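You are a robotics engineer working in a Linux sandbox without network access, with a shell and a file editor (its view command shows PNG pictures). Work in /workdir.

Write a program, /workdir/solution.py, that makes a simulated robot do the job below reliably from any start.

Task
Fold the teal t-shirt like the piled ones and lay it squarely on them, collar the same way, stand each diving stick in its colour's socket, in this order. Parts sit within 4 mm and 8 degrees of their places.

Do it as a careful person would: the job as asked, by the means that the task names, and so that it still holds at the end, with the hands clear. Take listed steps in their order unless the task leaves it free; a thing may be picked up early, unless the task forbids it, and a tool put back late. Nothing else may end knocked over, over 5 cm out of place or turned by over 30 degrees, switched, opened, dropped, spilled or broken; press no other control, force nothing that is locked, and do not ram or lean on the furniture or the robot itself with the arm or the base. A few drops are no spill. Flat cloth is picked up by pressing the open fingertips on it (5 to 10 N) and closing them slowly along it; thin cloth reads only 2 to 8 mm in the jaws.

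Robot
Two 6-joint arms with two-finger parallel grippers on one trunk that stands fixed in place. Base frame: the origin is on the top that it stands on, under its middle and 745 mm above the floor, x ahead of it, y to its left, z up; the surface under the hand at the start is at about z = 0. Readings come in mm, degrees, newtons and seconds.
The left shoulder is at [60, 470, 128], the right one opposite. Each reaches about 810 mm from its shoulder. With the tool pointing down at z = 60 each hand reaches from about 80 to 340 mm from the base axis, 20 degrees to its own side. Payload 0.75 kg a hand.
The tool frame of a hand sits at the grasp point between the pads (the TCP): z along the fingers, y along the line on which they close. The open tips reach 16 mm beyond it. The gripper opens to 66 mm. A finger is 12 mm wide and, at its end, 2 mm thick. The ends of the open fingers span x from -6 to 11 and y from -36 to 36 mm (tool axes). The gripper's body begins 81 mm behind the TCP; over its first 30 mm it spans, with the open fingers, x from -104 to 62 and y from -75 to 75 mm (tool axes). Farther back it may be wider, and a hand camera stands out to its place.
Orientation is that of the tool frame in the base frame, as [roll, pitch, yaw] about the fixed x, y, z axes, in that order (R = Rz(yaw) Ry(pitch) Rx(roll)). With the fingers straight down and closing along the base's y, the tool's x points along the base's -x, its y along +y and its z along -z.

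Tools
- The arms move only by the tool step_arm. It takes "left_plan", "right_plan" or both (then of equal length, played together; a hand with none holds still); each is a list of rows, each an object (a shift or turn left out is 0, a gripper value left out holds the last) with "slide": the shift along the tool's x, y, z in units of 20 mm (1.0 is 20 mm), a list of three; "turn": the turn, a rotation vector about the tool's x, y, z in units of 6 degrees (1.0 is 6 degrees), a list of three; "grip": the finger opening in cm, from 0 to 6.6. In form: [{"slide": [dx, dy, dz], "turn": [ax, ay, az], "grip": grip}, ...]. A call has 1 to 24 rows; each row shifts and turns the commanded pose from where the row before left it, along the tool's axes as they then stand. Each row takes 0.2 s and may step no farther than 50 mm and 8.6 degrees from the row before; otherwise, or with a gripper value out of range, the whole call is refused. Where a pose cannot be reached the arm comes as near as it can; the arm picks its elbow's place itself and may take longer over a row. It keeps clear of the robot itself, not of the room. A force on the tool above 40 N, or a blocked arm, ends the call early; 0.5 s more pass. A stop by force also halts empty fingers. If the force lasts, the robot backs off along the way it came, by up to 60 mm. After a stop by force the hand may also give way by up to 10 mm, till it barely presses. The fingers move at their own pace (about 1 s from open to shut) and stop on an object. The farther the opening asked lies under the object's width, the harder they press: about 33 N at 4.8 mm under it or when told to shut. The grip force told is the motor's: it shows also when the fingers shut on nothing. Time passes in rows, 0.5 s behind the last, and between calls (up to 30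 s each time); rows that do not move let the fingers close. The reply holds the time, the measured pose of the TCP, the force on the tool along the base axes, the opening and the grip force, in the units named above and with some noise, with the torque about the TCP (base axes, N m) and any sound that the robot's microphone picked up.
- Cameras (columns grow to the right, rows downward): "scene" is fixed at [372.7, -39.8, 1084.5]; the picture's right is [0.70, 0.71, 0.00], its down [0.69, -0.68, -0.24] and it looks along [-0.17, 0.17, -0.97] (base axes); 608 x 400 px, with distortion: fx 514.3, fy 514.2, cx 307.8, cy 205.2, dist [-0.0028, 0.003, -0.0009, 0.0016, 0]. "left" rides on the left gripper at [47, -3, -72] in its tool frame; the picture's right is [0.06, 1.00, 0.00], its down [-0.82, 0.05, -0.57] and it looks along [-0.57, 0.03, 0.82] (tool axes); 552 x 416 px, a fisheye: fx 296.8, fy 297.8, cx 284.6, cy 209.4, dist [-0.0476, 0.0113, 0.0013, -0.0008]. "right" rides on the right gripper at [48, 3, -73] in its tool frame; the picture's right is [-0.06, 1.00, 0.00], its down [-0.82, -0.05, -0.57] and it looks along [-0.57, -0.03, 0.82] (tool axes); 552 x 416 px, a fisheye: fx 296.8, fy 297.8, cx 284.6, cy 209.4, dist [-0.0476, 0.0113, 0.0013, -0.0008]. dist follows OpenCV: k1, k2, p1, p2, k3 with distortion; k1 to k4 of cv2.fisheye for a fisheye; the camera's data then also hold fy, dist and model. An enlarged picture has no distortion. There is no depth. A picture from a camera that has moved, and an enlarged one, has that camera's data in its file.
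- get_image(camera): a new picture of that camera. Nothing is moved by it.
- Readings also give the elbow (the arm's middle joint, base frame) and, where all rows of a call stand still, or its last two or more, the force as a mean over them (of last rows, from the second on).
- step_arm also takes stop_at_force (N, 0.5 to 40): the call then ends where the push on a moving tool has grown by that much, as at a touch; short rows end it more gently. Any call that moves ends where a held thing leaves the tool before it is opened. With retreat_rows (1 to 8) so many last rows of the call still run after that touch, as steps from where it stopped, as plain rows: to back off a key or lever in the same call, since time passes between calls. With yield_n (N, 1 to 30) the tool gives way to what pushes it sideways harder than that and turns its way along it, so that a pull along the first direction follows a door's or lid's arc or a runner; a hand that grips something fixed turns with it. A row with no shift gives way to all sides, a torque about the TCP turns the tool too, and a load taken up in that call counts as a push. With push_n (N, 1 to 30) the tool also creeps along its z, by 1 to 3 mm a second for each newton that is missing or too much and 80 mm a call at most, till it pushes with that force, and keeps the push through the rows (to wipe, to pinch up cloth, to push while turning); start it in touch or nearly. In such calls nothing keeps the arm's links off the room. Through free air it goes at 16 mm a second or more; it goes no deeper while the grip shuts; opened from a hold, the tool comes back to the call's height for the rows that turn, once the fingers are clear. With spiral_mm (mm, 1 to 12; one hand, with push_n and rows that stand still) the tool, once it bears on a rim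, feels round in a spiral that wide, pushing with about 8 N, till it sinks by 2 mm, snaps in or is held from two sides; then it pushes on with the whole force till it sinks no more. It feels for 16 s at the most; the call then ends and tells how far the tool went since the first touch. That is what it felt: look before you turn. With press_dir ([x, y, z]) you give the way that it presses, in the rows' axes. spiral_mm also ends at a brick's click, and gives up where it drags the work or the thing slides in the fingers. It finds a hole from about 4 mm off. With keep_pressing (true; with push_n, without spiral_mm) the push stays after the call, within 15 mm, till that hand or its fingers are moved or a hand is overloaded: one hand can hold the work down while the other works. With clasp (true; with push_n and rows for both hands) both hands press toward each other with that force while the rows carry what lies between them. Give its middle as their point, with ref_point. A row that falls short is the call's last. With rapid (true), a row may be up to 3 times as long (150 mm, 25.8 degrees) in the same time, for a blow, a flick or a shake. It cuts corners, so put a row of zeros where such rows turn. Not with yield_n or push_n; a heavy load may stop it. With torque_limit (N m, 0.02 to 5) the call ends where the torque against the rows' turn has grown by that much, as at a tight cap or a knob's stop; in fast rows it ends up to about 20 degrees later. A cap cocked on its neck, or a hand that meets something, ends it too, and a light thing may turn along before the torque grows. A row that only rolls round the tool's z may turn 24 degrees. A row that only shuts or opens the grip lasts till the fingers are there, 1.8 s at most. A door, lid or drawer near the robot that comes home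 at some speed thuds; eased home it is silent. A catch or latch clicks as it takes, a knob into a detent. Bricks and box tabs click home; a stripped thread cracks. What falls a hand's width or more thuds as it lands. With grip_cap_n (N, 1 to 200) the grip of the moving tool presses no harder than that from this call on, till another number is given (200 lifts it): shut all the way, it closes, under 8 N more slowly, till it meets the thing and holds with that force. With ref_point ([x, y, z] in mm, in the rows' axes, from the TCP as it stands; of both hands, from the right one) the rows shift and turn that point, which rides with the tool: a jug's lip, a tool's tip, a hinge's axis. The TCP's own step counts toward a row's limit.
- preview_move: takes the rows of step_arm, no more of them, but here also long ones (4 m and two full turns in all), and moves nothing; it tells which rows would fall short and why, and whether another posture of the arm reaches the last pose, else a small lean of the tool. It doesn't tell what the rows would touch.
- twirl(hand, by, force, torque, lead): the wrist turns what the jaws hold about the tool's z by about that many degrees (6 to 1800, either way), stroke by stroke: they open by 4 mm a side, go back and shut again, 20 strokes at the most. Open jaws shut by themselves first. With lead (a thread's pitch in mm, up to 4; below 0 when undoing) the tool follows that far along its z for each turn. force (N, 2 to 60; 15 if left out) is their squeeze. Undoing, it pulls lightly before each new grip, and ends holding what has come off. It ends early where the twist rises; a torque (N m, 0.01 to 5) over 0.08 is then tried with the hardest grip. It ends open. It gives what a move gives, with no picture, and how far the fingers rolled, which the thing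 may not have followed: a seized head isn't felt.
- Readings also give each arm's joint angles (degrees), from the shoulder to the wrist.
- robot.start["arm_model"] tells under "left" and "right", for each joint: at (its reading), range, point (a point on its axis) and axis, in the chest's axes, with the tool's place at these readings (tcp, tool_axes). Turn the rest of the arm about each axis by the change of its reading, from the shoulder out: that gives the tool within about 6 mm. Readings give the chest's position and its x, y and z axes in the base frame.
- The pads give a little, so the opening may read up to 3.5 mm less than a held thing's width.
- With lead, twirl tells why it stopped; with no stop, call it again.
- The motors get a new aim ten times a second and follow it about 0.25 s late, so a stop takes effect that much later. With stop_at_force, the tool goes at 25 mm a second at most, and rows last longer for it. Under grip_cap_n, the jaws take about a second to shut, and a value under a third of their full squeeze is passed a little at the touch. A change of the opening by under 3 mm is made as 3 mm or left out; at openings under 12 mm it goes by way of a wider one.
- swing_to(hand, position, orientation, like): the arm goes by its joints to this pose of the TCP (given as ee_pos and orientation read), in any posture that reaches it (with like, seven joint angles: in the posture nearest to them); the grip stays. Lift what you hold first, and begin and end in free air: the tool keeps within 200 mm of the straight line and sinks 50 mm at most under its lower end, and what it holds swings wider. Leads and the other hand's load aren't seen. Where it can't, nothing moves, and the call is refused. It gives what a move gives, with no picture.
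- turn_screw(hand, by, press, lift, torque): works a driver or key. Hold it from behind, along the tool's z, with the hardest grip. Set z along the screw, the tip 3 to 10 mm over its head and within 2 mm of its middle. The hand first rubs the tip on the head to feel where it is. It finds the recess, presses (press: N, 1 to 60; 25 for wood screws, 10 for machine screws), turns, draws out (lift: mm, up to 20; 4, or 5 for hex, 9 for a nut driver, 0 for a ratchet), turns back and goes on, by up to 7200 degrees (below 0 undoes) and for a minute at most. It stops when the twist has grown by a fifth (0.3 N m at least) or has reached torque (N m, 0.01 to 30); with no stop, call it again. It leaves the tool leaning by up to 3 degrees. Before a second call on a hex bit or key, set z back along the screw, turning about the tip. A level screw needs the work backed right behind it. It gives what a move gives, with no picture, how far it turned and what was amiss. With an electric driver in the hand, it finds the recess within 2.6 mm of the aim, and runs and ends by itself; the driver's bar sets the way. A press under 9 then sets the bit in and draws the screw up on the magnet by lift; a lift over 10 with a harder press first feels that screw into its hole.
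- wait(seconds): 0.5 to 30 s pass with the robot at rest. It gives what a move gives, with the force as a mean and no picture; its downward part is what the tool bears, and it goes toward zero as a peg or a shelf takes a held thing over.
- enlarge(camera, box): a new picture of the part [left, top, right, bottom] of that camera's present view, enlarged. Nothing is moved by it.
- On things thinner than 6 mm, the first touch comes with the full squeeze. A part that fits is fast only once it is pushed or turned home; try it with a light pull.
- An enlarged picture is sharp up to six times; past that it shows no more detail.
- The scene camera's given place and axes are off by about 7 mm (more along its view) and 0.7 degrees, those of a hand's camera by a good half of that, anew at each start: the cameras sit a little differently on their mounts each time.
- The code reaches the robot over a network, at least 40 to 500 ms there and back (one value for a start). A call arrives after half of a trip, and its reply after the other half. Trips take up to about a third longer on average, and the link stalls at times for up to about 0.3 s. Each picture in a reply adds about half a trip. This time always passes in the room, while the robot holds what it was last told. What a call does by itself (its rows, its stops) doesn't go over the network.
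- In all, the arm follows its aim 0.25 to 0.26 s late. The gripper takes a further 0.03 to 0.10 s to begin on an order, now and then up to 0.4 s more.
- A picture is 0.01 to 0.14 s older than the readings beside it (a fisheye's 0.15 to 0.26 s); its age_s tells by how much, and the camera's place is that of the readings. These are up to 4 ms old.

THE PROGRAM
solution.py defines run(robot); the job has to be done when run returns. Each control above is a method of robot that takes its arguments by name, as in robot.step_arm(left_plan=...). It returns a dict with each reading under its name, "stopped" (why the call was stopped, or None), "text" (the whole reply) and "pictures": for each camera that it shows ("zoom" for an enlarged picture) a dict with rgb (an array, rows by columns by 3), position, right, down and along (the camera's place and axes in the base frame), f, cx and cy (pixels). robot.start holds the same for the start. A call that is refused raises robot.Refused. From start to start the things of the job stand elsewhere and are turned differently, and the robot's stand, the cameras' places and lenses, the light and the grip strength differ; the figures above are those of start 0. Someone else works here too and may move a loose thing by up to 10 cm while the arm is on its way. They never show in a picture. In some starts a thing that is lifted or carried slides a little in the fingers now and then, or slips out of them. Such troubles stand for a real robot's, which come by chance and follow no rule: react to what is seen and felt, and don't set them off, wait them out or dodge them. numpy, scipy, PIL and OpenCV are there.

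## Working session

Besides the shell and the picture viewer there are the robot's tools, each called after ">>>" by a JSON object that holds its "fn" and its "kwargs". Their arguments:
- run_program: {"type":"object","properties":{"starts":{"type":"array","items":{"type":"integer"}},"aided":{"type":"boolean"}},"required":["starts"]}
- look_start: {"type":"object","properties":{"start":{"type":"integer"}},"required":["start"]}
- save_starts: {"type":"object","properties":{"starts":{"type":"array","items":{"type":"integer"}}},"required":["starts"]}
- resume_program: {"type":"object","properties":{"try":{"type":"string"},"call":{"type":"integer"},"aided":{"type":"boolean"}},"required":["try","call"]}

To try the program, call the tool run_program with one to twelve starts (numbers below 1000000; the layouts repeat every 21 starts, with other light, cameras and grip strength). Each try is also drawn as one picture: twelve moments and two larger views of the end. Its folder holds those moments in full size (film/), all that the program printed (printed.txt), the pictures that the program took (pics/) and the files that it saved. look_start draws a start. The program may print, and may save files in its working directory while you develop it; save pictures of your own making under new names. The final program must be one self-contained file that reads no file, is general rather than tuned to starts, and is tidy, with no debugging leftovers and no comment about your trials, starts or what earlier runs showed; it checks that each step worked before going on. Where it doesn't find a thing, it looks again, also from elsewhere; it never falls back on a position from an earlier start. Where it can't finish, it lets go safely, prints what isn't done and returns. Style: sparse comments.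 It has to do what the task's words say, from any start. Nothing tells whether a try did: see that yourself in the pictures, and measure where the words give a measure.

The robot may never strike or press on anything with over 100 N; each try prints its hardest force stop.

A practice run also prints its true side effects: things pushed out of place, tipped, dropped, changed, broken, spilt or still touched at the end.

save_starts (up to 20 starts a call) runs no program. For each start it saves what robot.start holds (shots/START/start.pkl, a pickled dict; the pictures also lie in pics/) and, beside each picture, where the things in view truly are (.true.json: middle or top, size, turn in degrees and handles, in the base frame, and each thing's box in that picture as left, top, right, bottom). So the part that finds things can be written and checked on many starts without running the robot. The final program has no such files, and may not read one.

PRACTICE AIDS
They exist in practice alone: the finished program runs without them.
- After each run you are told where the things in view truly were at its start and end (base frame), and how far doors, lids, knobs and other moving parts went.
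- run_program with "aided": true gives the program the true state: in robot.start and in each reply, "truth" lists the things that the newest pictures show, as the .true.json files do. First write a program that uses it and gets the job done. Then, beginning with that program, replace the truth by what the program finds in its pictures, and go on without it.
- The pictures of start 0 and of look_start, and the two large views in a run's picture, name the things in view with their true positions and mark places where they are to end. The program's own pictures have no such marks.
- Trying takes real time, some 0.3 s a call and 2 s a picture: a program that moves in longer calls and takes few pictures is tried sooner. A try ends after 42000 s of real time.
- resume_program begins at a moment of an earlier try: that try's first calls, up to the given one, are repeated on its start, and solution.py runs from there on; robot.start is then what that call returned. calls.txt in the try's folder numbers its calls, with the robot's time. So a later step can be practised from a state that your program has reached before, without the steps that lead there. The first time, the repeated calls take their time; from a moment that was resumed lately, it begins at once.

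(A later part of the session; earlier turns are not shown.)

```bash
cd /workdir/dev; cat src/e_shirt.py
```

```text
# ---------------------------------------------------------------- folding the shirt

LENGTH, HALF_WIDTH, DIAGONAL = 428.0, 150.0, 405.0
FOLD, HEM_FOLD, CREASE = 83.0, 72.0, 207.0
THIN_PINCH, THICK_PINCH = 26.0, 42.0
LEFT_GRIPS, STRETCH = ((13, 62), (388, 80)), 792.0


def roomiest(margins, xs, ys, angles):
    """The frame whose smallest margins are widest."""
    frames = (Frame((x, y), angle) for x, y, angle in itertools.product(xs, ys, angles))
    best = min(frames, key=lambda frame: np.exp(-np.hstack(margins(frame)) / 15).sum())  #D
    roomiest.margins = np.hstack(margins(best)).round().astype(int).tolist()  #D
    return best  #D
    return min(frames, key=lambda frame: np.exp(-np.hstack(margins(frame)) / 15).sum())  #F


def both(frame, s, w, z):
    """Places for the left and the right hand; s, w and z are each one number or one for each hand."""
    return [at(frame.place(*p[:2]), p[2]) for p in np.broadcast(s, w, z)]


class ShirtJob:
    """Spreads the shirt on its front, folds its sides and its lower half, and turns it over onto the pile."""

    def __init__(self, rig, marks):
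        self.rig, self.left, self.right = rig, rig.arms["left"], rig.arms["right"]
        rig.move(right=park(rig, "right"))
        self.pile = find_pile(rig)
        self.sticks = vec([p[:2] + (0, d) for p in marks.values() for d in (-60, 0, 60)])
        self.shirt = self.look([(330, -430), (330, -200)])
        self.edge = table_edge(self.shirt.views)
        self.lane = roomiest(self.lane_margins, range(90, 240, 10), range(-440, -100, 10), range(0, 31, 3))
        rig.log('lane', self.lane.origin, self.lane.angle, 'edge', self.edge, roomiest.margins)  #D
        self.bed = roomiest(self.bed_margins, range(360, 480, 10), range(-180, -40, 10), range(70, 91, 5))
        rig.log('bed', self.bed.origin, self.bed.angle, roomiest.margins)  #D
        self.slant = roomiest(self.slant_margins, range(200, 440, 15), range(-560, -300, 15), range(40, 81, 5))
        rig.log('slant', self.slant.origin, self.slant.angle, roomiest.margins)  #D
        self.hands = Hands(rig, self.pile, self.lane.place(270, 40), self.edge)
        self.lead, self.hem_corner, self.draws = None, None, 0

    def spare_reach(self, points):
        """How much farther the left hand could pinch; beside the pile it has to stay steep to clear it."""
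        ways = vec(points).reshape(-1, 2) - self.left.shoulder[:2]
        distances = norm(ways, axis=1)
        camera = self.left.shoulder[:2] + ways * (1 - 112 / distances)[:, None]
        return np.where(off_pile(self.pile, camera) < 20, 708, 746) - distances

    def lane_margins(self, lane):
        """The lane is where the shirt is folded: it starts in the middle of the hem and runs toward the collar."""
        corners = self.pile.places([(s, w) for s in (0, PILE_LENGTH) for w in (-PILE_WIDTH / 2, PILE_WIDTH / 2)])
        return (self.spare_reach(lane.places(LEFT_GRIPS)) + 5,
                (norm(lane.places([(5, -140), (5, -100), (5, -60)]) - self.right.shoulder[:2], axis=1).min() - 150) * 2,
                self.edge + vec(5, 30) - lane.places([(410, -60), (320, -230)])[:, 0],
                lane.local(corners)[:, 1].min() - HALF_WIDTH + 15,
                lane.local(self.sticks)[:, 1].min() - HALF_WIDTH,
                off_pile(self.pile, lane.places([(230, 195), (320, 230)])).min() / 2 + 45,
                660 - self.right.distance(lane.place(300, 220)),
                lane.place(20, 132)[0] - 85)

    def bed_margins(self, bed):
        """The bed is where the heap is drawn out into a long bundle: it starts at the bundle's head."""
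        head, tail = bed.places([(0, 0), (-410, 0)])
        return (self.spare_reach(head) + 10, off_pile(self.pile, head) - 20, norm(self.sticks - head, axis=1).min() - 25,
                self.edge - 130 - tail[0], self.edge - 50 - head[0], 45 - abs(head[0] - 380) / 5, 30 - head[1] / 10,
                bed.angle / 2)

    def slant_margins(self, slant):
        """The slant is where the shirt is laid by its diagonal: from a corner of the hem to a point of the neck."""
        neck, hem, hanging, sleeve, tail = slant.places([(DIAGONAL, 0), (124, 251), (0, 265), (420, 170), (-20, 0)])
        return (self.spare_reach([neck, hem]) - (-5, 15), off_pile(self.pile, [neck, hem]) - (25, 45),
                norm(hanging) - 160, norm(hem) - 120, self.right.distance(hanging) - 130, self.edge - 15 - neck[0],
                norm(self.sticks - neck, axis=1).min() - 30, off_pile(self.pile, sleeve) / 4 + 40,
                55 - abs(slant.angle - 26 - self.lane.angle) / 2, self.right.distance(tail) - 155)

    def look(self, spots=None):
        rig, aside = self.rig, (vec(250, 330, 280), aim(-40, 90), 66)
        if norm(rig.pose("left")[0] - aside[0]) > 40:
            rig.move(left=aside)
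        spots = self.lane.places([(60, 20), (300, 110), (280, -130)]) if spots is None else spots
        self.shirt = survey(rig, "right", spots, pick_shirt, 5, [(300, 0), (300, -620), (250, 200), (450, -300)])
        if self.shirt is None:
            raise Trouble("the teal t-shirt was not found")
        t = rig.truth.get('teal t-shirt')  #D
        if t: rig.log('   TRUE', vec(t['own_corners']).astype(int).tolist(), t['neck'], {k: v for k, v in t.items() if k not in ('own_corners', 'neck', 'name', 'corners', 'centre', 'box')})  #D
        return self.look_at_pile() if off_pile(self.pile, self.shirt.outline).max() < 60 else self.shirt

    def look_at_pile(self):
        self.rig.move(right=park(self.rig, "right"))
        spot = self.pile.place(PILE_LENGTH / 2, 0)
        self.shirt = survey(self.rig, "left", [spot], pick_shirt, PILE_TOP + 14) or self.shirt
        self.rig.move(left=(vec(250, 330, 280), aim(-40, 90), 66))
        return self.shirt

    def corners_toward(self, frame, way):
        """The shirt's left and right corner at its near (-1) or far (1) end."""
        return [self.shirt.farthest(vec(way, side) @ frame.axes) for side in (1, -1)]

    def neck_point(self, collar):
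        """The point of the neck from which the shirt comes to lie on its front."""
        self.draws = 0
        return collar.place(0, -NECK_POINT if face_up(self.shirt) else NECK_POINT)

    def draw_out(self):
        """Hang the shirt from a corner and lay it down lengthwise."""
        hands, shirt, bed = self.hands, self.shirt, self.bed
        collar = find_collar(shirt, 110, 2.7)
        lead, self.lead = self.lead if collar is None else self.neck_point(collar), None
        if lead is not None and abs(shirt.depth(lead)) < 35:
            peak = shirt.farthest(unit(lead - shirt.middle), norm(shirt.outline - lead, axis=1) < 45)
        else:
            peak = find_peak(shirt)
        out, tail = heading(peak - shirt.middle), bed.place(-410, 0)
        options = [hands.attitudes("right", [hands.spot(shirt, peak, 19) + UP * 6], [out + flip]) for flip in (0, 180)]
        frame = options[int(options[0][0] > options[1][0] + 8)][1][0]
        self.rig.log('DRAW OUT', peak, out, 'lead', lead, 'collar', find_collar.best, [round(o[0]) for o in options])  #D
        hands.pinch(shirt, {"right": (peak, out + 90)}, {"right": frame}, 55, 19)
        toward = self.right.toward(tail)
        hands.carry({"right": [(at(peak, 200), frame), (at(tail, 500), aim(toward, 10))]}, rest=2)
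        hands.carry({"right": [(at(tail, 430), aim(toward, 20)), (at(bed.place(-80, 0), 90), aim(bed.angle - 55, 55)),
                               (at(bed.origin, 30), aim(bed.angle - 45, 65))]}, stride=40)
        hands.release(["right"], 45)
        self.draws, self.lead = self.draws + 1, bed.place(20, 0)
        self.look(bed.places([(-100, 0), (-310, 0)]))

    def lay_by_diagonal(self):
        """Hang the bundle between its ends and lay it down sideways, which brings out the hem."""
        shirt = self.shirt
        head = shirt.farthest(bearing(self.bed.angle))
        tail = shirt.farthest(bearing(heading(shirt.middle - head) + 36))
        ends = vec([self.hands.spot(shirt, p, 14) for p in (head, tail)])
        span, across = min(norm(ends[0] - ends[1]) - 6, DIAGONAL + 10), heading(head - tail) + 90
        self.rig.log('DIAGONAL', head, tail, span)  #D
        spanned = lambda w, z: both(self.slant, (span, 0), w, z)
        self.hands.transport(shirt, {"left": (head, across), "right": (tail, across)},
                             [[ends + UP * 130, spanned(200, 330), spanned(265, 330)],
                              [spanned(265, 280), spanned(0, 25)]], 38, 14, 40)
        # Should the hem not show, the same end gets a second chance; after that the ends take turns.
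        self.lead, self.hem_corner = self.slant.place(span + 15 if self.draws == 1 else -15, 0), self.slant.place(-15, 0)
        self.look(self.slant.places([(100, 130), (320, 90)]))

    def lay_by_hem(self, hem):
        """Hang the shirt from the corners of its hem and lay it down in the lane."""
        along, depth = heading(hem[0] - hem[1]) - 90, THIN_PINCH / 2 - 2
        half = np.clip(norm(hem[0] - hem[1]) / 2 - depth, 128, 139)
        start = vec([at(self.shirt.inset(p, depth) + bearing(along) * 25, 90) for p in hem])
        self.rig.log('HEM', hem[0], hem[1], norm(hem[0] - hem[1]), 'half', half)  #D

        def spanned(s, z):
            places = vec(both(self.lane, s, (half, -half), z))
            way = self.left.shoulder - places[0]
            return places + at(unit(way[:2]), 0) * max(norm(way[:2]) - np.sqrt(STRETCH ** 2 - way[2] ** 2), 0)

        lifting = [spanned(s, z) for s, z in ((200, 300), (320, 430), (430, 445), (500, 430))]
        laying = [spanned(s, z) for s, z in ((500, 290), (420, 230), (80, 50), (18, 22))]
        self.hands.transport(self.shirt, {"left": (hem[0], along), "right": (hem[1], along)},
                             [[start] + lifting, laying], THIN_PINCH, depth, 40)
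        self.lead = None
        self.look()

    def fetch(self, corner):
        """The right hand draws a corner to where the left one can get at it."""
        to = corner + unit(self.lane.place(90, 230) - corner) * max(45 - self.spare_reach(corner)[0], 60)
        self.rig.log('FETCH', corner, to)  #D
        self.hands.transport(self.shirt, {"right": (corner, heading(to - corner) + 90)},
                             [[at(corner, 30), at(to, 28), at(to, 20)]], 36, 14, 35)
        self.look()

    def flat_frame(self, hem, skew):
        """The frame of a shirt that lies spread out, with the neck's points at s = LENGTH; else None."""
        middle, square = (hem[0] + hem[1]) / 2, heading(hem[0] - hem[1]) - 90
        collar = find_collar(self.shirt, 150, 4.6, Frame(middle + bearing(square) * (LENGTH - 10), square), 75, 18)
        self.rig.log('collar', collar and (collar.origin, collar.angle, norm(collar.origin - middle), heading(collar.origin - middle)), find_collar.best, 'square', square, 'area', self.shirt.area)  #D
        if collar is None or self.shirt.area < 112000 or norm(collar.origin - middle) < LENGTH - 48:
            return None
        axis = heading(collar.origin - middle)
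        if (max(abs(wrap(a - axis)) for a in (square, collar.angle)) > skew
                or abs(Frame(middle, axis).local(self.shirt.middle)[1]) > 26):
            return None
        angle = axis + wrap(collar.angle - axis) / 3
        return Frame(collar.origin - bearing(angle) * LENGTH, angle)

    def within_reach(self, body):
        return self.spare_reach(body.places(LEFT_GRIPS)).min() > min(self.spare_reach(self.lane.places(LEFT_GRIPS)).min(), 0) - 15

    def spread(self):
        """Returns the frame of the shirt once it lies flat on its front."""
        drapes = 0
        for _ in range(16):
            hem, self.hem_corner = find_hem(self.shirt, self.lane, self.hem_corner), None
            if drapes and self.shirt.area > 112000:
                hem = self.corners_toward(self.lane, -1)
            collar = find_collar(self.shirt, 110, 2.7) if drapes else None
            if collar is not None and abs(wrap(collar.angle - self.lane.angle)) > 45:
                hem = None
            body = hem and self.flat_frame(hem, 11 + 3 * drapes)
            if body: self.rig.log('  body', body.origin, body.angle, 'reach', self.spare_reach(body.places(LEFT_GRIPS)), 'face up', face_up(self.shirt))  #D
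            if body and face_up(self.shirt):
                hem, self.lead = None, self.neck_point(Frame(body.place(LENGTH, 0), body.angle))
            elif body and self.within_reach(body):
                return body
            self.check_time(100000)  #D
            try:
                if hem is None or drapes >= 3:
                    drapes = 0
                    self.draw_out()
                    self.lay_by_diagonal()
                elif (self.spare_reach(hem[0])[0] < -15
                      or not self.hands.gets_at("left", self.hands.spot(self.shirt, hem[0], 11), heading(hem[0] - hem[1]) - 90)):
                    self.fetch(hem[0])
                else:
                    drapes += 1
                    self.lay_by_hem(hem)
            except Upset as upset:  #D
                self.rig.log('UPSET', upset)  #D
            except Upset:  #F
                self.look()
        raise Trouble("the t-shirt could not be spread out")

    def check_time(self, area=np.inf):  #D
        if time.time() - self.rig.t0 > 3600 and self.shirt.area < area: raise Trouble('dev time')  #D

    def follow(self, body, radius=30, turn=18):
        """The body's frame, moved along with the collar."""
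        collar = find_collar(self.shirt, 75, 3.6, Frame(body.place(LENGTH, 0), body.angle), radius, turn)
        self.rig.log('  follow', collar and body.local(collar.origin), collar and collar.angle - body.angle, find_collar.best)  #D
        s, w = body.local(self.shirt.outline).T  #D
        self.rig.log('  sides', [(int(w[abs(s - x) < 8].max()), int(w[abs(s - x) < 8].min())) for x in range(15, 420, 48) if (abs(s - x) < 8).any()], 's', s.min(), s.max())  #D
        if collar is None:
            return body
        angle = collar.angle if abs(wrap(collar.angle - body.angle)) > 18 else body.angle
        return Frame(collar.origin - bearing(angle) * LENGTH, angle)

    def persist(self, step, body):
        """Carry out a step of the folding; it is tried again where the shirt has merely moved or been missed."""
        for _ in range(3):
            area, middle = self.shirt.area, self.shirt.middle
            try:
                return step(body)
            except Upset as upset:  #D
                self.rig.log('UPSET', upset)  #D
            except Upset:  #F
                shift = self.look().middle - middle
                body = self.follow(Frame(body.origin + shift * (norm(shift) > 30), body.angle), 50, 40)
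                if abs(self.shirt.area / area - 1) > 0.22:
                    break
        self.lead = self.neck_point(Frame(body.place(LENGTH, 0), body.angle))
        raise Upset("the folding came undone")

    def fold_in(self, body, side, edge, line, ahead, height):
        """Turn the cloth at a point of the edge over the line w = line."""
        depth = THIN_PINCH / 2 - 2
        s, w = body.local(self.hands.spot(self.shirt, edge, depth))
        free = max(side * (w - line) - THIN_PINCH / 2, 8)
        self.rig.log('FOLD', side, 'at', s, w, 'line', line, 'free', free)  #D
        arc = [at(body.place(max(s, 28) + ahead * (1 - share) / 2, line + side * free * share), z)
               for share, z in ((0.7, 14 + free / 2), (0, 14 + free * 0.75), (-0.7, height + free * 0.35), (-1, height))]
        self.hands.transport(self.shirt, {"right": (edge, body.angle - side * 90)}, [arc], THIN_PINCH, depth, 28, True)

    def fold_flaps(self, body, edges, lines, height, ahead=(0, 0)):
        folds = [fold for fold in zip((1, -1), edges, lines, ahead) if fold[0] * (body.local(fold[1])[1] - fold[2]) > 30]
        for fold in folds:
            self.fold_in(body, *fold, height - V['low'])
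        if folds:
            self.look(body.places([(95, 0), (325, 0)]))
            body = self.follow(body)
        return body

    def fold_sides(self, body):
        s, w = body.local(self.shirt.outline).T
        middle = np.clip((w[s < s.min() + 100].max() + w[s < s.min() + 100].min()) / 2, -10, 10)
        edges = [self.shirt.farthest(side * body.axes[1], np.abs(s - body.local(corner)[0] - first) < 6) if first else corner
                 for side, corner, first in zip((1, -1), self.corners_toward(body, -1), V['first'])]
        return self.fold_flaps(body, edges, (middle + V['line'][0], middle - V['line'][1]), 24)

    def fold_sleeves(self, body):
        among = np.abs(body.local(self.shirt.outline)[:, 0] - LENGTH + 135) < 22
        return self.fold_flaps(body, [self.shirt.farthest(side * body.axes[1], among) for side in (1, -1)], (FOLD, -FOLD), 28, V['ahead'])

    def tuck_in(self, body):
        return self.fold_flaps(body, [self.shirt.farthest(side * body.axes[1]) for side in (1, -1)], (FOLD, -FOLD), 28)

    def end_grips(self, frame, way, depth):
        """Grips at the shirt's near (-1) or far (1) end, and the s and w of the pinches."""
        s, w = frame.local(self.shirt.outline).T
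        end = w[way * s > (way * s).max() - 70]
        middle, apart = (end.max() + end.min()) / 2, np.clip(np.ptp(end) / 2 - 24, 52, 64)
        if np.ptp(end) < 115:
            raise Upset("the shirt's end is not square")
        edges = [self.shirt.farthest(way * frame.axes[0], np.abs(w - middle - side * apart) < 4) for side in (1, -1)]
        s, w = frame.local([self.hands.spot(self.shirt, edge, depth) for edge in edges]).T
        return {hand: (edge, frame.angle) for hand, edge in zip(("left", "right"), edges)}, s, w

    def draw_nearer(self, body, way, inward):
        """Where the left hand cannot get at an end, the right one draws it over by its side, that far from the end."""
        _, s, w = self.end_grips(body, way, 15)
        short = -self.spare_reach(body.place(s[0], w[0]))[0]
        if short > 5:
            among = np.abs(body.local(self.shirt.outline)[:, 0] - s[0] + way * inward) < 8
            edge = self.shirt.farthest(body.axes[1], among)
            to = self.hands.spot(self.shirt, edge, 13)[:2] + body.axes[1] * min(short + 20, 55)
            self.rig.log('NEARER', way, short)  #D
            self.hands.transport(self.shirt, {"right": (edge, body.angle + 90)}, [[at(to, 18), at(to, 16)]], 30, 13, 20)
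            self.look([body.place(CREASE + way * 110, 30)])

    def fold_half(self, body):
        way, opening = V['half'], THIN_PINCH + 4
        self.draw_nearer(body, way, 10)
        grips, s, w = self.end_grips(body, way, opening / 2 - 2)
        root = s - way * opening / 2
        run, shift = 2 * (CREASE - root), self.end_grips(body, -way, opening / 2)[2].mean() - w.mean()
        self.rig.log('HALF', s, w, 'to', root + run, 'shift', shift)  #D
        arc = [both(body, root + run * f, w + shift * f, 32 - V['low'] + abs(run.mean()) * z)
               for f, z in ((0.08, 0.12), (0.28, 0.31), (0.5, 0.38), (0.72, 0.31), (0.92, 0.13), (1, 0))]
        self.hands.transport(self.shirt, grips, [arc], opening, opening / 2 - 2, 35, True)
        self.look([body.place(CREASE - way * 110, 0)])
        return body

    def lay_on_pile(self, angle, way, bias=(0, 0)):
        """Hang the folded shirt from its collar's end, the near (-1) or far (1) one, and lay it on the pile."""
        frame, _, width = squared(self.shirt.outline, angle)
        extent = frame.local(self.shirt.outline)[:, 0]
        THICK_PINCH = V['over']  #D
        length, fold, depth = np.ptp(extent), extent.max() if way < 0 else extent.min(), THICK_PINCH / 2 - 3
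        self.rig.log('TRANSFER', 'size', length, width, 'angle', frame.angle - angle, 'bias', vec(bias))  #D
        if abs(length - PILE_LENGTH) > 50 or abs(width - PILE_WIDTH) > 50:
            raise Upset("the folded shirt is out of shape")
        grips, s, w = self.end_grips(frame, way, depth)
        free = np.abs(s - fold) - THICK_PINCH / 2
        onto = Frame(self.pile.place((PILE_LENGTH + length) / 2 + bias[0], bias[1]), self.pile.angle)
        self.rig.log('  grips', s, w, 'free', free)  #D
        top = PILE_TOP + free + 40
        lifting = [both(frame, s - way * back, w, z) for back, z in ((35, self.shirt.height + 70), (80, self.shirt.height + 160), (100, top))]
        laying = [both(onto, 12 * (1 - f) - free * f, w, PILE_TOP + 28 - V['low'] + (free - 28) * z)
                  for f, z in ((0, 1.0), (0.2, 0.76), (0.5, 0.48), (0.8, 0.2), (1, 0))]
        self.hands.transport(self.shirt, grips, [lifting + [both(onto, 15, w, top)], laying], THICK_PINCH, depth, 30, way > 0)
        self.look_at_pile()

    def turn_onto_pile(self, body):
        rig = self.rig
        self.draw_nearer(body, -V['half'], 75)
        rig.move(right=park(rig, "right"))
        self.pile = self.hands.pile = find_pile(rig, self.pile.place(PILE_LENGTH / 2, 0))
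        rig.move(left=(vec(250, 330, 280), aim(-40, 90), 66))
        self.lay_on_pile(body.angle, -V['half'])

    def judge(self):
        """Whether the shirt on the pile is well folded, whether it lies squarely, and how far its middle is off."""
        shirt, size = self.shirt, vec(PILE_LENGTH, PILE_WIDTH)
        frame = squared(shirt.outline, self.pile.angle)[0]
        own, placed = frame.local(shirt.outline), self.pile.local(shirt.outline) - (PILE_LENGTH / 2, 0)
        overhang = np.r_[placed.max(0), -placed.min(0)] - np.tile(size / 2, 2)
        collar = find_collar(shirt, 75, 4.0, Frame(frame.origin, frame.angle + 180), 45, 20)
        self.rig.log('RESULT', 'size', np.ptp(own, axis=0), 'overhang far,left,near,right', overhang, 'angle', frame.angle - self.pile.angle, 'collar', collar and frame.local(collar.origin), find_collar.best, 'face', face_up(shirt))  #D
        self.rig.log('   TRUE', self.rig.truth.get('teal t-shirt'), self.rig.truth.get('folded white t-shirt'))  #D
        for swing, slant in ((-50, 55), (0, 62)): look_at(self.rig, 'left', at(self.pile.place(115, 0), 55), 270, swing, slant, lowest=110); self.rig.log('oblique')  #D
        self.rig.move(left=(vec(250, 330, 280), aim(-40, 90), 66))  #D
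        neat = face_up(shirt) and (np.abs(np.ptp(own, axis=0) - size) < 27).all()
        square = overhang.max() < 15 and overhang.min() > -20 and abs(wrap(frame.angle - self.pile.angle)) < 6
        return neat, square, (placed.max(0) + placed.min(0)) / 2

    def square_up(self):
        """Lay the shirt on the pile anew until it lies squarely; tells whether it is done."""
        bias = vec(0, 0)
        for tries_left in (2, 1, 0):
            neat, square, off = self.judge()
            if not neat or square or not tries_left:
                return neat and square
            if time.time() - self.rig.t0 > 4500: raise Trouble('dev time')  #D
            bias = np.clip(bias - 0.7 * off, -25, 25)
            self.lay_on_pile(self.pile.angle, -1, bias)

    def run(self):
        for _ in range(3):
            try:
                body = self.spread()
                for step in (self.fold_sides, self.fold_sleeves, self.tuck_in, self.fold_half, self.turn_onto_pile):
                    body = self.persist(step, body)
                if self.square_up():
                    return
                self.lead = self.neck_point(Frame(self.pile.origin, self.pile.angle + 180))
            except Upset as upset:  #D
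                self.rig.log('UPSET', upset)  #D
            except Upset:  #F
                self.look()
            if time.time() - self.rig.t0 > 2200: raise Trouble('dev time')  #D
        raise Trouble("the t-shirt does not lie neatly on the pile")
```

```bash
cd /workdir/dev; cat src/b_marks.py src/c_sight.py src/z_main.py
```

```text
# ---------------------------------------------------------------- sticks, sockets, calibration

STICKS = ("purple", "green", "pink", "yellow", "blue", "red")
STICK_LENGTH, STICK_AXIS, SOCKET_TOP, SOCKET_MIDDLE = 120.0, 8.0, 36.0, 22.0
BENCH = Grid((60, -180), (620, 680), 1.0)


def whole_blobs(rgb, seen, grid, colour, gaps):
    """Measures of the blobs of a colour that nothing cuts off."""
    inside = cv2.erode(seen.astype(np.uint8), grid.disc(5)) > 0
    outlines = grid.outlines(tidy(coloured(rgb, colour) & seen, grid, 3, gaps))
    return [measure(o) for o in outlines if len(o) > 40 and inside[tuple(grid.pixels(o).T[::-1])].all()]


def lying_sticks(view, slack=0.1, grid=BENCH):
    """Middle and direction of each stick that lies in full view."""
    rgb, seen = view.top(grid, STICK_AXIS)
    found = {}
    for colour in STICKS:
        mask = tidy(coloured(rgb, colour) & seen, grid, 5, 1)
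        parts = [o for o in grid.outlines(mask) if len(o) > 40 and measure(o)[3] < 45][:7]
        inside = cv2.erode(seen.astype(np.uint8), grid.disc(5)) > 0
        best = slack
        for count in (1, 2, 3):
            for group in itertools.combinations(parts, count):
                outline = np.vstack(group)
                middle, along, length, width, area = measure(outline)
                filled = sum(measure(o)[4] for o in group) / max(area, 1)
                miss = abs(length / (STICK_LENGTH + 2) - 1)
                if (miss < best and 11 < width < 45 and filled > 0.68
                        and inside[tuple(grid.pixels(outline).T[::-1])].all()):
                    best, found[colour] = miss, (middle, along)
    return found


def sockets(view, grid=BENCH):
    """Middle of each socket in view: a round blob of colour beside others of its kind."""
    rgb, seen = view.top(grid, SOCKET_MIDDLE)
    blobs = [(colour, middle) for colour in STICKS
             for middle, _, length, width, _ in whole_blobs(rgb, seen, grid, colour, 13)
             if 23 < width < 42 and length < 85]
    mates = lambda p, colour: {c for c, q in blobs if c != colour and 38 < norm(p - q) < 80}
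    return {c: p for c, p in sorted(blobs, key=lambda b: len(mates(b[1], b[0]))) if len(mates(p, c)) >= 2}


def sightings(view, slack):
    marks = {("stick", c): at(p, STICK_AXIS) for c, (p, _) in lying_sticks(view, slack).items()}
    marks.update({("socket", c): at(p, SOCKET_MIDDLE) for c, p in sockets(view).items()})
    return marks


def adjust(arms, views, slack):
    """Bundle adjustment of both arms' errors and of the sticks' and sockets' places."""
    seen = [sightings(view, slack) for view in views]
    names = sorted({name for marks in seen for name in marks})
    if not names:
        return {}, dict.fromkeys(arms, 0)
    guess = vec([np.median([marks[n] for marks in seen if n in marks], 0) for n in names])
    data = [(view, [names.index(n) for n in marks], view.pixels(list(marks.values())),
             vec([0.5 if n[0] == "socket" else 1 for n in marks])[:, None]) for view, marks in zip(views, seen) if marks]
    spread = np.tile(vec(1.0, 0.7, 1.0, 2.5, 1.5, 2.0, 2.0, 2.0, 2.0, 0.3, 0.3, 0.3), 2)
    freedom = vec([[40, 40, 3 if n[0] == "socket" else 0.4] for n in names])

    def unpack(x):
        return dict(zip(arms, (x[:24] * spread).reshape(2, 12))), guess + x[24:].reshape(-1, 3) * freedom

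    def misses(x):
        errors, points = unpack(x)
        pixels = np.concatenate([((view.pixels(points[i], view.pose(errors[view.arm.name])) - uv) * weight).ravel()
                                 for view, i, uv, weight in data]) / 0.6
        return np.r_[np.sign(pixels) * np.sqrt(4 * np.log1p(pixels ** 2 / 4)), x]

    x = np.r_[np.concatenate([arm.error for arm in arms.values()]) / spread, np.zeros(guess.size)]
    r = least_squares(misses, x, max_nfev=40)  #D
    x = r.x  #D
    x = least_squares(misses, x, max_nfev=40).x  #F
    errors, points = unpack(x)
    for name, arm in arms.items():
        arm.error = errors[name]
    adjust.fit, adjust.spread = r, spread  #D
    counts = {h: sum(len(i) for view, i, _, _ in data if view.arm.name == h) for h in arms}
    return dict(zip(names, points)), counts


def park(rig, hand):
    arm = rig.arms[hand]
    place = arm.shoulder * [1, 1, 0] + vec(170, 130 * np.sign(arm.shoulder[1]), 280)
    return place, aim(arm.toward(place), 90), 66


def look_at(rig, hand, target, distance, swing=0.0, slant=0.0, roll=0.0, lowest=150):
    """Picture of a target, from as near the asked viewpoint as the arm gets; None if there is none."""
    arm = rig.arms[hand]
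    for more, farther in sorted(itertools.product(range(0, 45, 5), range(-90, 200, 30)),
                                key=lambda o: o[0] + abs(o[1]) / 4):
        pose = viewing_pose(arm, target, distance + farther, swing, slant + more, roll)
        if pose[0][2] > lowest and arm.easy(pose):
            rig.move(**{hand: (*pose, 66)}, rest=1)
            return rig.look(hand)
    return None


def calibrate(rig):
    """The joints read some degrees off: find by how much from pictures taken in different postures."""
    rig.move(right=park(rig, "right"))
    views, marks = [], {}
    for spot in ((380, 320, 0), (400, 120, 0), (300, 480, 0), (300, 200, 0)):
        views.append(look_at(rig, "left", spot, 380, slant=10))
        marks.update(sightings(views[-1], 0.15))
        if len(marks) >= 10:
            break
    if len(marks) < 3:
        raise Trouble("the diving sticks and their stand were not found")
    middle = at(np.mean(list(marks.values()), 0), 10)
    for viewpoint in ((330, 0, 10, -70), (300, -60, 35, -20), (250, 0, 40, 0), (300, 60, 35, 20),
                      (330, 0, 10, 70), (330, 0, 0, 140)):
        views.append(look_at(rig, "left", middle, *viewpoint))
    rig.move(left=park(rig, "left"))
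    for viewpoint in ((700, 0, 55, 0), (480, -20, 50, -40), (420, 0, 40, 0), (360, 0, 50, 0), (480, 20, 50, 40),
                      (430, 0, 45, 90), (600, 0, 50, 60)):
        views.append(look_at(rig, "right", middle, *viewpoint))
    views = [view for view in views if view is not None]
    for slack in (0.2, 0.08):
        marks, counts = adjust(rig.arms, views, slack)
    rig.log('calibrated', counts, *[a.error for a in rig.arms.values()], 'res', np.median(np.abs(adjust.fit.fun[:-60])))  #D
    if rig.truth:  #D
        SOCK = {'purple': (-50, -25), 'green': (-50, 25), 'pink': (0, -25), 'yellow': (0, 25), 'blue': (50, -25), 'red': (50, 25)}  #D
        rig.log('  mark errors', [(p - (rig.truth[n[1] + ' diving stick']['centre'] if n[0] == 'stick' else vec(rig.truth['diving stick stand']['centre']) + [*SOCK[n[1]], 4])).round(0).astype(int).tolist() for n, p in marks.items()])  #D
    return marks


# ---------------------------------------------------------------- seeing the shirts

DESK = Grid((-100, -780), (660, 460), 2.0)
PILE_LENGTH, PILE_WIDTH, PILE_TOP = 229.0, 189.0, 42.0
NECKLINE = (0, 20, 35, 49, 60, 150), (0, 2, 8, 17, 8, -36)
NECK_DEPTH, NECK_POINT = 17.0, 49.0


def mosaic(views, grid, z):
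    """Top view pieced together from the steepest sight of each spot, and where there is one."""
    rgb, best = np.zeros((*grid.shape, 3), np.float32), np.full(grid.shape, 0.55)
    for view in views:
        part, seen = view.top(grid, z)
        eye = view.pose()[0]
        steep = seen * (eye[2] - z) / np.hypot(norm(grid.xy - eye[:2], axis=2), eye[2] - z)
        better = steep > best
        rgb[better], best[better] = part[better], steep[better]
    return rgb, best > 0.55


def even(outline, step=2.0):
    """A closed outline, smoothed, counter-clockwise and with evenly spaced points."""
    ring = sum(np.roll(outline, i, 0) for i in (-1, 0, 1)) / 3
    if cv2.contourArea(ring.astype(np.float32), oriented=True) < 0:
        ring = ring[::-1]
    ring = np.vstack([ring, ring[:1]])
    run = np.r_[0, np.cumsum(norm(np.diff(ring, axis=0), axis=1))]
    return np.column_stack([np.interp(np.arange(0, run[-1], step), run, ring[:, i]) for i in (0, 1)])


class Blob:
    """A thing's outline in a top view."""

    def __init__(self, outline, rgb, seen):
        self.rgb, self.seen, self.mask, self.outline = rgb, seen, DESK.fill(outline), even(outline)
        self.middle, self.area = DESK.xy[self.mask].mean(0), self.mask.sum() * DESK.step ** 2
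        inside = cv2.erode(seen.astype(np.uint8), DESK.disc(10)) > 0
        self.cut = outline[~inside[tuple(DESK.pixels(outline).T[::-1])]]
        inner, outer = (cv2.distanceTransform(m.astype(np.uint8), cv2.DIST_L2, 5) for m in (self.mask, ~self.mask))
        self.depths = (inner - outer) * DESK.step

    def depth(self, p):
        return self.depths[tuple(DESK.pixels(p)[::-1])]

    def farthest(self, way, among=None):
        points = self.outline if among is None else self.outline[among]
        reach = points @ way
        middle = np.median(points[reach > reach.max() - 4], 0)
        return points[np.argmin(norm(points - middle, axis=1))]

    def inset(self, p, depth):
        """The place nearest to p that lies that far inside the outline."""
        places = DESK.xy[self.depths >= min(depth, self.depths.max())]
        distances = norm(places - p, axis=1)
        return places[distances < distances.min() + 1].mean(0)

    def corners(self, bluntest=0.41, size=60):
        """Outline indices of the convex corners, with the share of a disc that each one fills."""
        disc = DESK.disc(size).astype(np.float32)
        cover = cv2.filter2D(self.mask.astype(np.float32), -1, disc / disc.sum())
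        share = cover[tuple(DESK.pixels(self.outline).T[::-1])]
        share = sum(np.roll(share, i) for i in range(-2, 3)) / 5 + np.linspace(0, 1e-4, len(share))
        least = np.min([np.roll(share, i) for i in range(-17, 18) if i], 0)
        return [(i, share[i]) for i in np.flatnonzero((share < least) & (share < bluntest))]

    def stretch(self, i, j):
        """The outline from index i on to index j."""
        return np.roll(self.outline, -i, 0)[:(j - i) % len(self.outline) + 1]


def survey(rig, hand, spots, select, z, others=()):
    """Pictures from above until the thing that select() picks is seen whole; None if it is nowhere."""
    views, spots, others, blob = [], list(spots), list(others), None
    for _ in range(10):
        views += [v for v in (look_at(rig, hand, at(spot, z), 400) for spot in spots) if v is not None]
        blob = select(views, *mosaic(views, DESK, z))
        if blob is not None and len(blob.cut) > 2 and len(views) < 7:
            spots = [blob.cut[np.argmin(norm(blob.cut - blob.cut.mean(0), axis=1))] + [7 * len(views), 0]]
        elif blob is None and others:
            spots = [others.pop(0)]
        else:
            break
    if blob is not None:
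        blob.views, blob.height = views, z
        pickle.dump((np.clip(blob.rgb, 0, 255).astype(np.uint8), blob.outline, rig.truth.get('teal t-shirt'), z), open(f's{rig.calls:03d}.pkl', 'wb'))  #D
        rig.log('survey', hand, len(views), 'area', round(blob.area), 'cut', len(blob.cut))  #D
    return blob


def pick_shirt(views, rgb, seen):
    mask = tidy(coloured(rgb, "teal") & seen, DESK, 6, 10)
    blobs = [Blob(o, rgb, seen) for o in DESK.outlines(mask)[:4] if len(o) > 100]
    dark = [b for b in blobs if np.median(rgb[b.mask].max(1)) < 190 and b.middle[0] < 580 and b.area > 2500]
    return dark[0] if dark else None


def revised(shirt, view, z):
    """The shirt's outline brought up to date with a close view of a part of it."""
    rgb, seen = view.top(DESK, z)
    eye, teal = view.pose()[0], coloured(rgb, "teal")
    seen &= (norm(DESK.xy - eye[:2], axis=2) < 2.2 * (eye[2] - z)) & (teal | (rgb.max(2) > 70))
    outlines = DESK.outlines(tidy(np.where(seen, teal, shirt.mask), DESK, 6, 10))
    return Blob(outlines[0], rgb, seen) if outlines else shirt


def find_peak(shirt):
    """The corner to lift a heap by: a sharp one that stands apart from the others, as the neck's points do."""
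    corners = [(shirt.outline[i], share) for i, share in shirt.corners()]

    def merit(corner):
        apart = min([norm(p - corner[0]) for p, _ in corners if p is not corner[0]] + [130])
        return apart / 1200 + norm(corner[0] - shirt.middle) / 1500 - corner[1]

    find_peak.merits = sorted(round(merit(c), 3) for c in corners)[::-1]  #D
    return max(corners, key=merit)[0] if corners else shirt.farthest(vec(1, -1))


def find_hem(shirt, lane, right_corner=None):
    """The hem's left and right corner: the ends of a long straight edge on the near side."""
    best, hem = np.inf, None
    for (i, first), (j, second) in itertools.permutations(shirt.corners(), 2):
        edge = shirt.stretch(i, j)
        chord = edge[-1] - edge[0]
        bend = np.abs((edge - edge[0]) @ left_of(unit(chord))).max()
        skew = abs(wrap(heading(chord) + 90 - lane.angle))
        expected = right_corner is None or norm(edge[-1] - right_corner) < 90
        if expected and 215 < norm(chord) < 335 and bend < 50 and skew < 60 and shirt.area > 60000:
            cost = (lane.local(edge[[0, -1]])[:, 0].mean() / 60 + (first + second) * 6 + bend / 30 + skew / 40
                    + abs(norm(chord) - 295) / 40)
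            if cost < best:
                best, hem = cost, (edge[0], edge[-1])
    return hem


def find_collar(shirt, span, limit, near=None, radius=0.0, turn=0.0):
    """Frame between the neck's two points, facing out of the shirt; None if the outline has no such shape.

    The neckline and the shoulders are matched as far as span to either side, anywhere or close to the frame near.
    """
    w = np.r_[2:62:4, 66:span:8]
    shape = np.tile(np.interp(w, *NECKLINE), 2) + 1j * np.r_[w, -w]
    ring = shirt.outline @ (1, 1j)
    outward = np.angle((np.roll(ring, -25) - np.roll(ring, 25)) / 1j, deg=True)
    i, twist, out = np.mgrid[:len(ring), -12:13:2, -3:4:3].reshape(3, -1)
    angles = outward[i] + twist
    ways = np.exp(1j * np.radians(angles))
    middles = ring[i] + ways * out
    allowed = np.ones(len(i), bool) if near is None else (
        (abs(middles + ways * NECK_DEPTH - complex(*near.origin)) < radius) & (abs(wrap(angles - near.angle)) < turn))
    points = (middles[allowed, None] + ways[allowed, None] * shape - complex(*DESK.low)) / DESK.step
    costs = np.minimum(np.abs(map_coordinates(shirt.depths, [points.real, points.imag], order=1, cval=8)), 8).mean(1)
    find_collar.best = costs.min(initial=np.inf)  #D
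    if costs.min(initial=np.inf) > limit:
        return None
    best = np.flatnonzero(allowed)[costs.argmin()]
    origin = middles[best] + ways[best] * NECK_DEPTH
    return Frame((origin.real, origin.imag), angles[best])


def sun_print(rgb, seen):
    return tidy(coloured(rgb, "yellow") & seen, DESK, 30, 1)


def face_up(shirt):
    return (coloured(shirt.rgb, "yellow") & (shirt.depths > 12)).sum() * DESK.step ** 2 > 1500


def pick_pile(views, rgb, seen):
    """The pale blob round a yellow print."""
    _, saturation, value = cv2.cvtColor(rgb, cv2.COLOR_RGB2HSV).transpose(2, 0, 1)
    for sun in DESK.outlines(sun_print(rgb, seen))[:3]:
        middle, _, length, width, _ = measure(sun)
        radius = norm(DESK.xy - middle, axis=2)
        about = seen & (radius > 55) & (radius < 110) & ~coloured(rgb, "teal")
        if not 45 < width < length + 1 < 100 or about.sum() < 3000:
            continue
        white, wood = np.percentile(saturation[about], 25), np.median(saturation[seen & (radius > 150)])
        pale = seen & (saturation < (white + wood) / 2) & (value > 0.55 * np.median(value[about]))
        mask = tidy(tidy((pale & (radius < 215)) | (radius < 46), DESK, 4, 16), DESK, 30, 1)
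        for outline in DESK.outlines(mask):
            if white < wood - 0.1 and DESK.fill(outline)[radius < 3].all():
                blob = Blob(outline, rgb, seen)
                blob.print = middle
                return blob
    return None


def squared(outline, angle):
    """Frame at the middle of the near edge of the rectangle that fits an outline, and its length and width."""
    def sides(a):
        s, w = Frame((0, 0), a).local(outline).T
        return np.percentile(s, [6, 90]), np.percentile(w, [10, 90]), s, w

    def misfit(a):
        (near, far), (right, left), s, w = sides(a)
        return np.minimum(np.abs([s - near, s - far, w - right, w - left]).min(0), 8).mean()

    angle = min(angle + np.arange(-30, 30, 0.5), key=misfit)
    (near, far), (right, left), _, _ = sides(angle)
    return Frame(Frame((0, 0), angle).place(near, (right + left) / 2), angle), far - near, left - right


def find_pile(rig, spot=vec(220, 80)):
    """The pile's frame: it starts in the middle of the collar edge and runs toward the fold."""
    for _ in range(4):
        blob = survey(rig, "left", [spot], pick_pile, PILE_TOP - 10, [(220, -60), (200, 220), (350, 80), (250, -220)])
        if blob is None:
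            break
        frame, length, width = squared(blob.outline, heading(blob.print - blob.middle))
        rig.log('pile', frame.place(length / 2, 0), frame.angle, length, width, rig.truth.get('folded white t-shirt'))  #D
        if norm(blob.middle - spot) < 70 and abs(length - PILE_LENGTH) < 40 and abs(width - PILE_WIDTH) < 30:
            return Frame(frame.place(length + 5 - PILE_LENGTH, 0), frame.angle)
        spot = blob.middle + (0, 0 if norm(blob.middle - spot) > 30 else 45)
    raise Trouble("the pile was not found")


def table_edge(views):
    """How far ahead the table ends."""
    strip = Grid((420, -620), (660, -20), 2.0)
    rgb, seen = mosaic(views, strip, 0)
    steps = norm(rgb[4:] - rgb[:-4], axis=2) * (seen[4:] & seen[:-4])
    strength = np.minimum(steps, 60).sum(1) / np.maximum((seen[4:] & seen[:-4]).sum(1), 40)
    return strip.xy[np.argmax(strength) + 2, 0, 0] if strength.max() > 22 else 600.0


# ---------------------------------------------------------------- the job

def stand_clear(rig):
    """Open the fingers and take both hands out of the way."""
    for hand in ("right", "left"):
        p, frame = rig.pose(hand)
        if rig.width(hand) < 30:
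            rig.grip([hand], 40, 1)
        rig.move(**{hand: [(at(p, max(p[2], 240)), frame), park(rig, hand)]})


def run(robot):
    rig, marks, shirt = Rig(robot), {}, None
    V.update(VARIANTS.get(int(os.getcwd().split('start')[-1]) % 21, {})); rig.log(V)  #D
    for part in ("t-shirt", "diving sticks"):
        try:
            marks = marks or calibrate(rig)
            if part == "t-shirt":
                shirt = ShirtJob(rig, marks)
                shirt.run()
            else:
                StickJob(rig, marks, shirt and shirt.pile).run()
        except (Trouble, robot.Refused) as trouble:
            rig.log('TROUBLE', trouble)  #D
            print(f"Not done ({part}): {trouble}")
        except Exception as e:  #D
            import traceback; rig.log(traceback.format_exc()); print('EXC', repr(e)[:100], [(x.name, x.lineno) for x in traceback.extract_tb(e.__traceback__)][-2:])  #D
        stand_clear(rig)
    rig.log('END', [(n, t.get('centre'), t.get('tilt')) for n, t in rig.truth.items()])  #D


VARIANTS = {k: dict(half=h, comb=c, first=f, line=l, ahead=a, over=o) for k, (h, c, f, l, a, o) in {  #D
    0: (-1, 35, (40, 100), (70, 72), (0, 25), 42), 3: (1, 35, (100, 40), (72, 70), (25, 0), 42),  #D
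    4: (-1, 0, (70, 70), (70, 70), (25, 25), 42), 5: (1, 35, (70, 70), (70, 70), (0, 0), 42),  #D
    7: (1, 35, (0, 70), (62, 72), (25, 25), 34), 10: (-1, 35, (70, 0), (72, 62), (25, 25), 34),  #D
    11: (1, 0, (100, 40), (72, 70), (0, 25), 42), 12: (-1, 35, (40, 100), (70, 72), (25, 0), 42),  #D
    13: (-1, 35, (70, 70), (74, 74), (0, 0), 34), 14: (1, 35, (70, 70), (74, 74), (25, 25), 34),  #D
    17: (1, 35, (130, 0), (74, 62), (0, 40), 42), 20: (-1, 35, (0, 130), (62, 74), (40, 0), 42)}.items()}  #D
```

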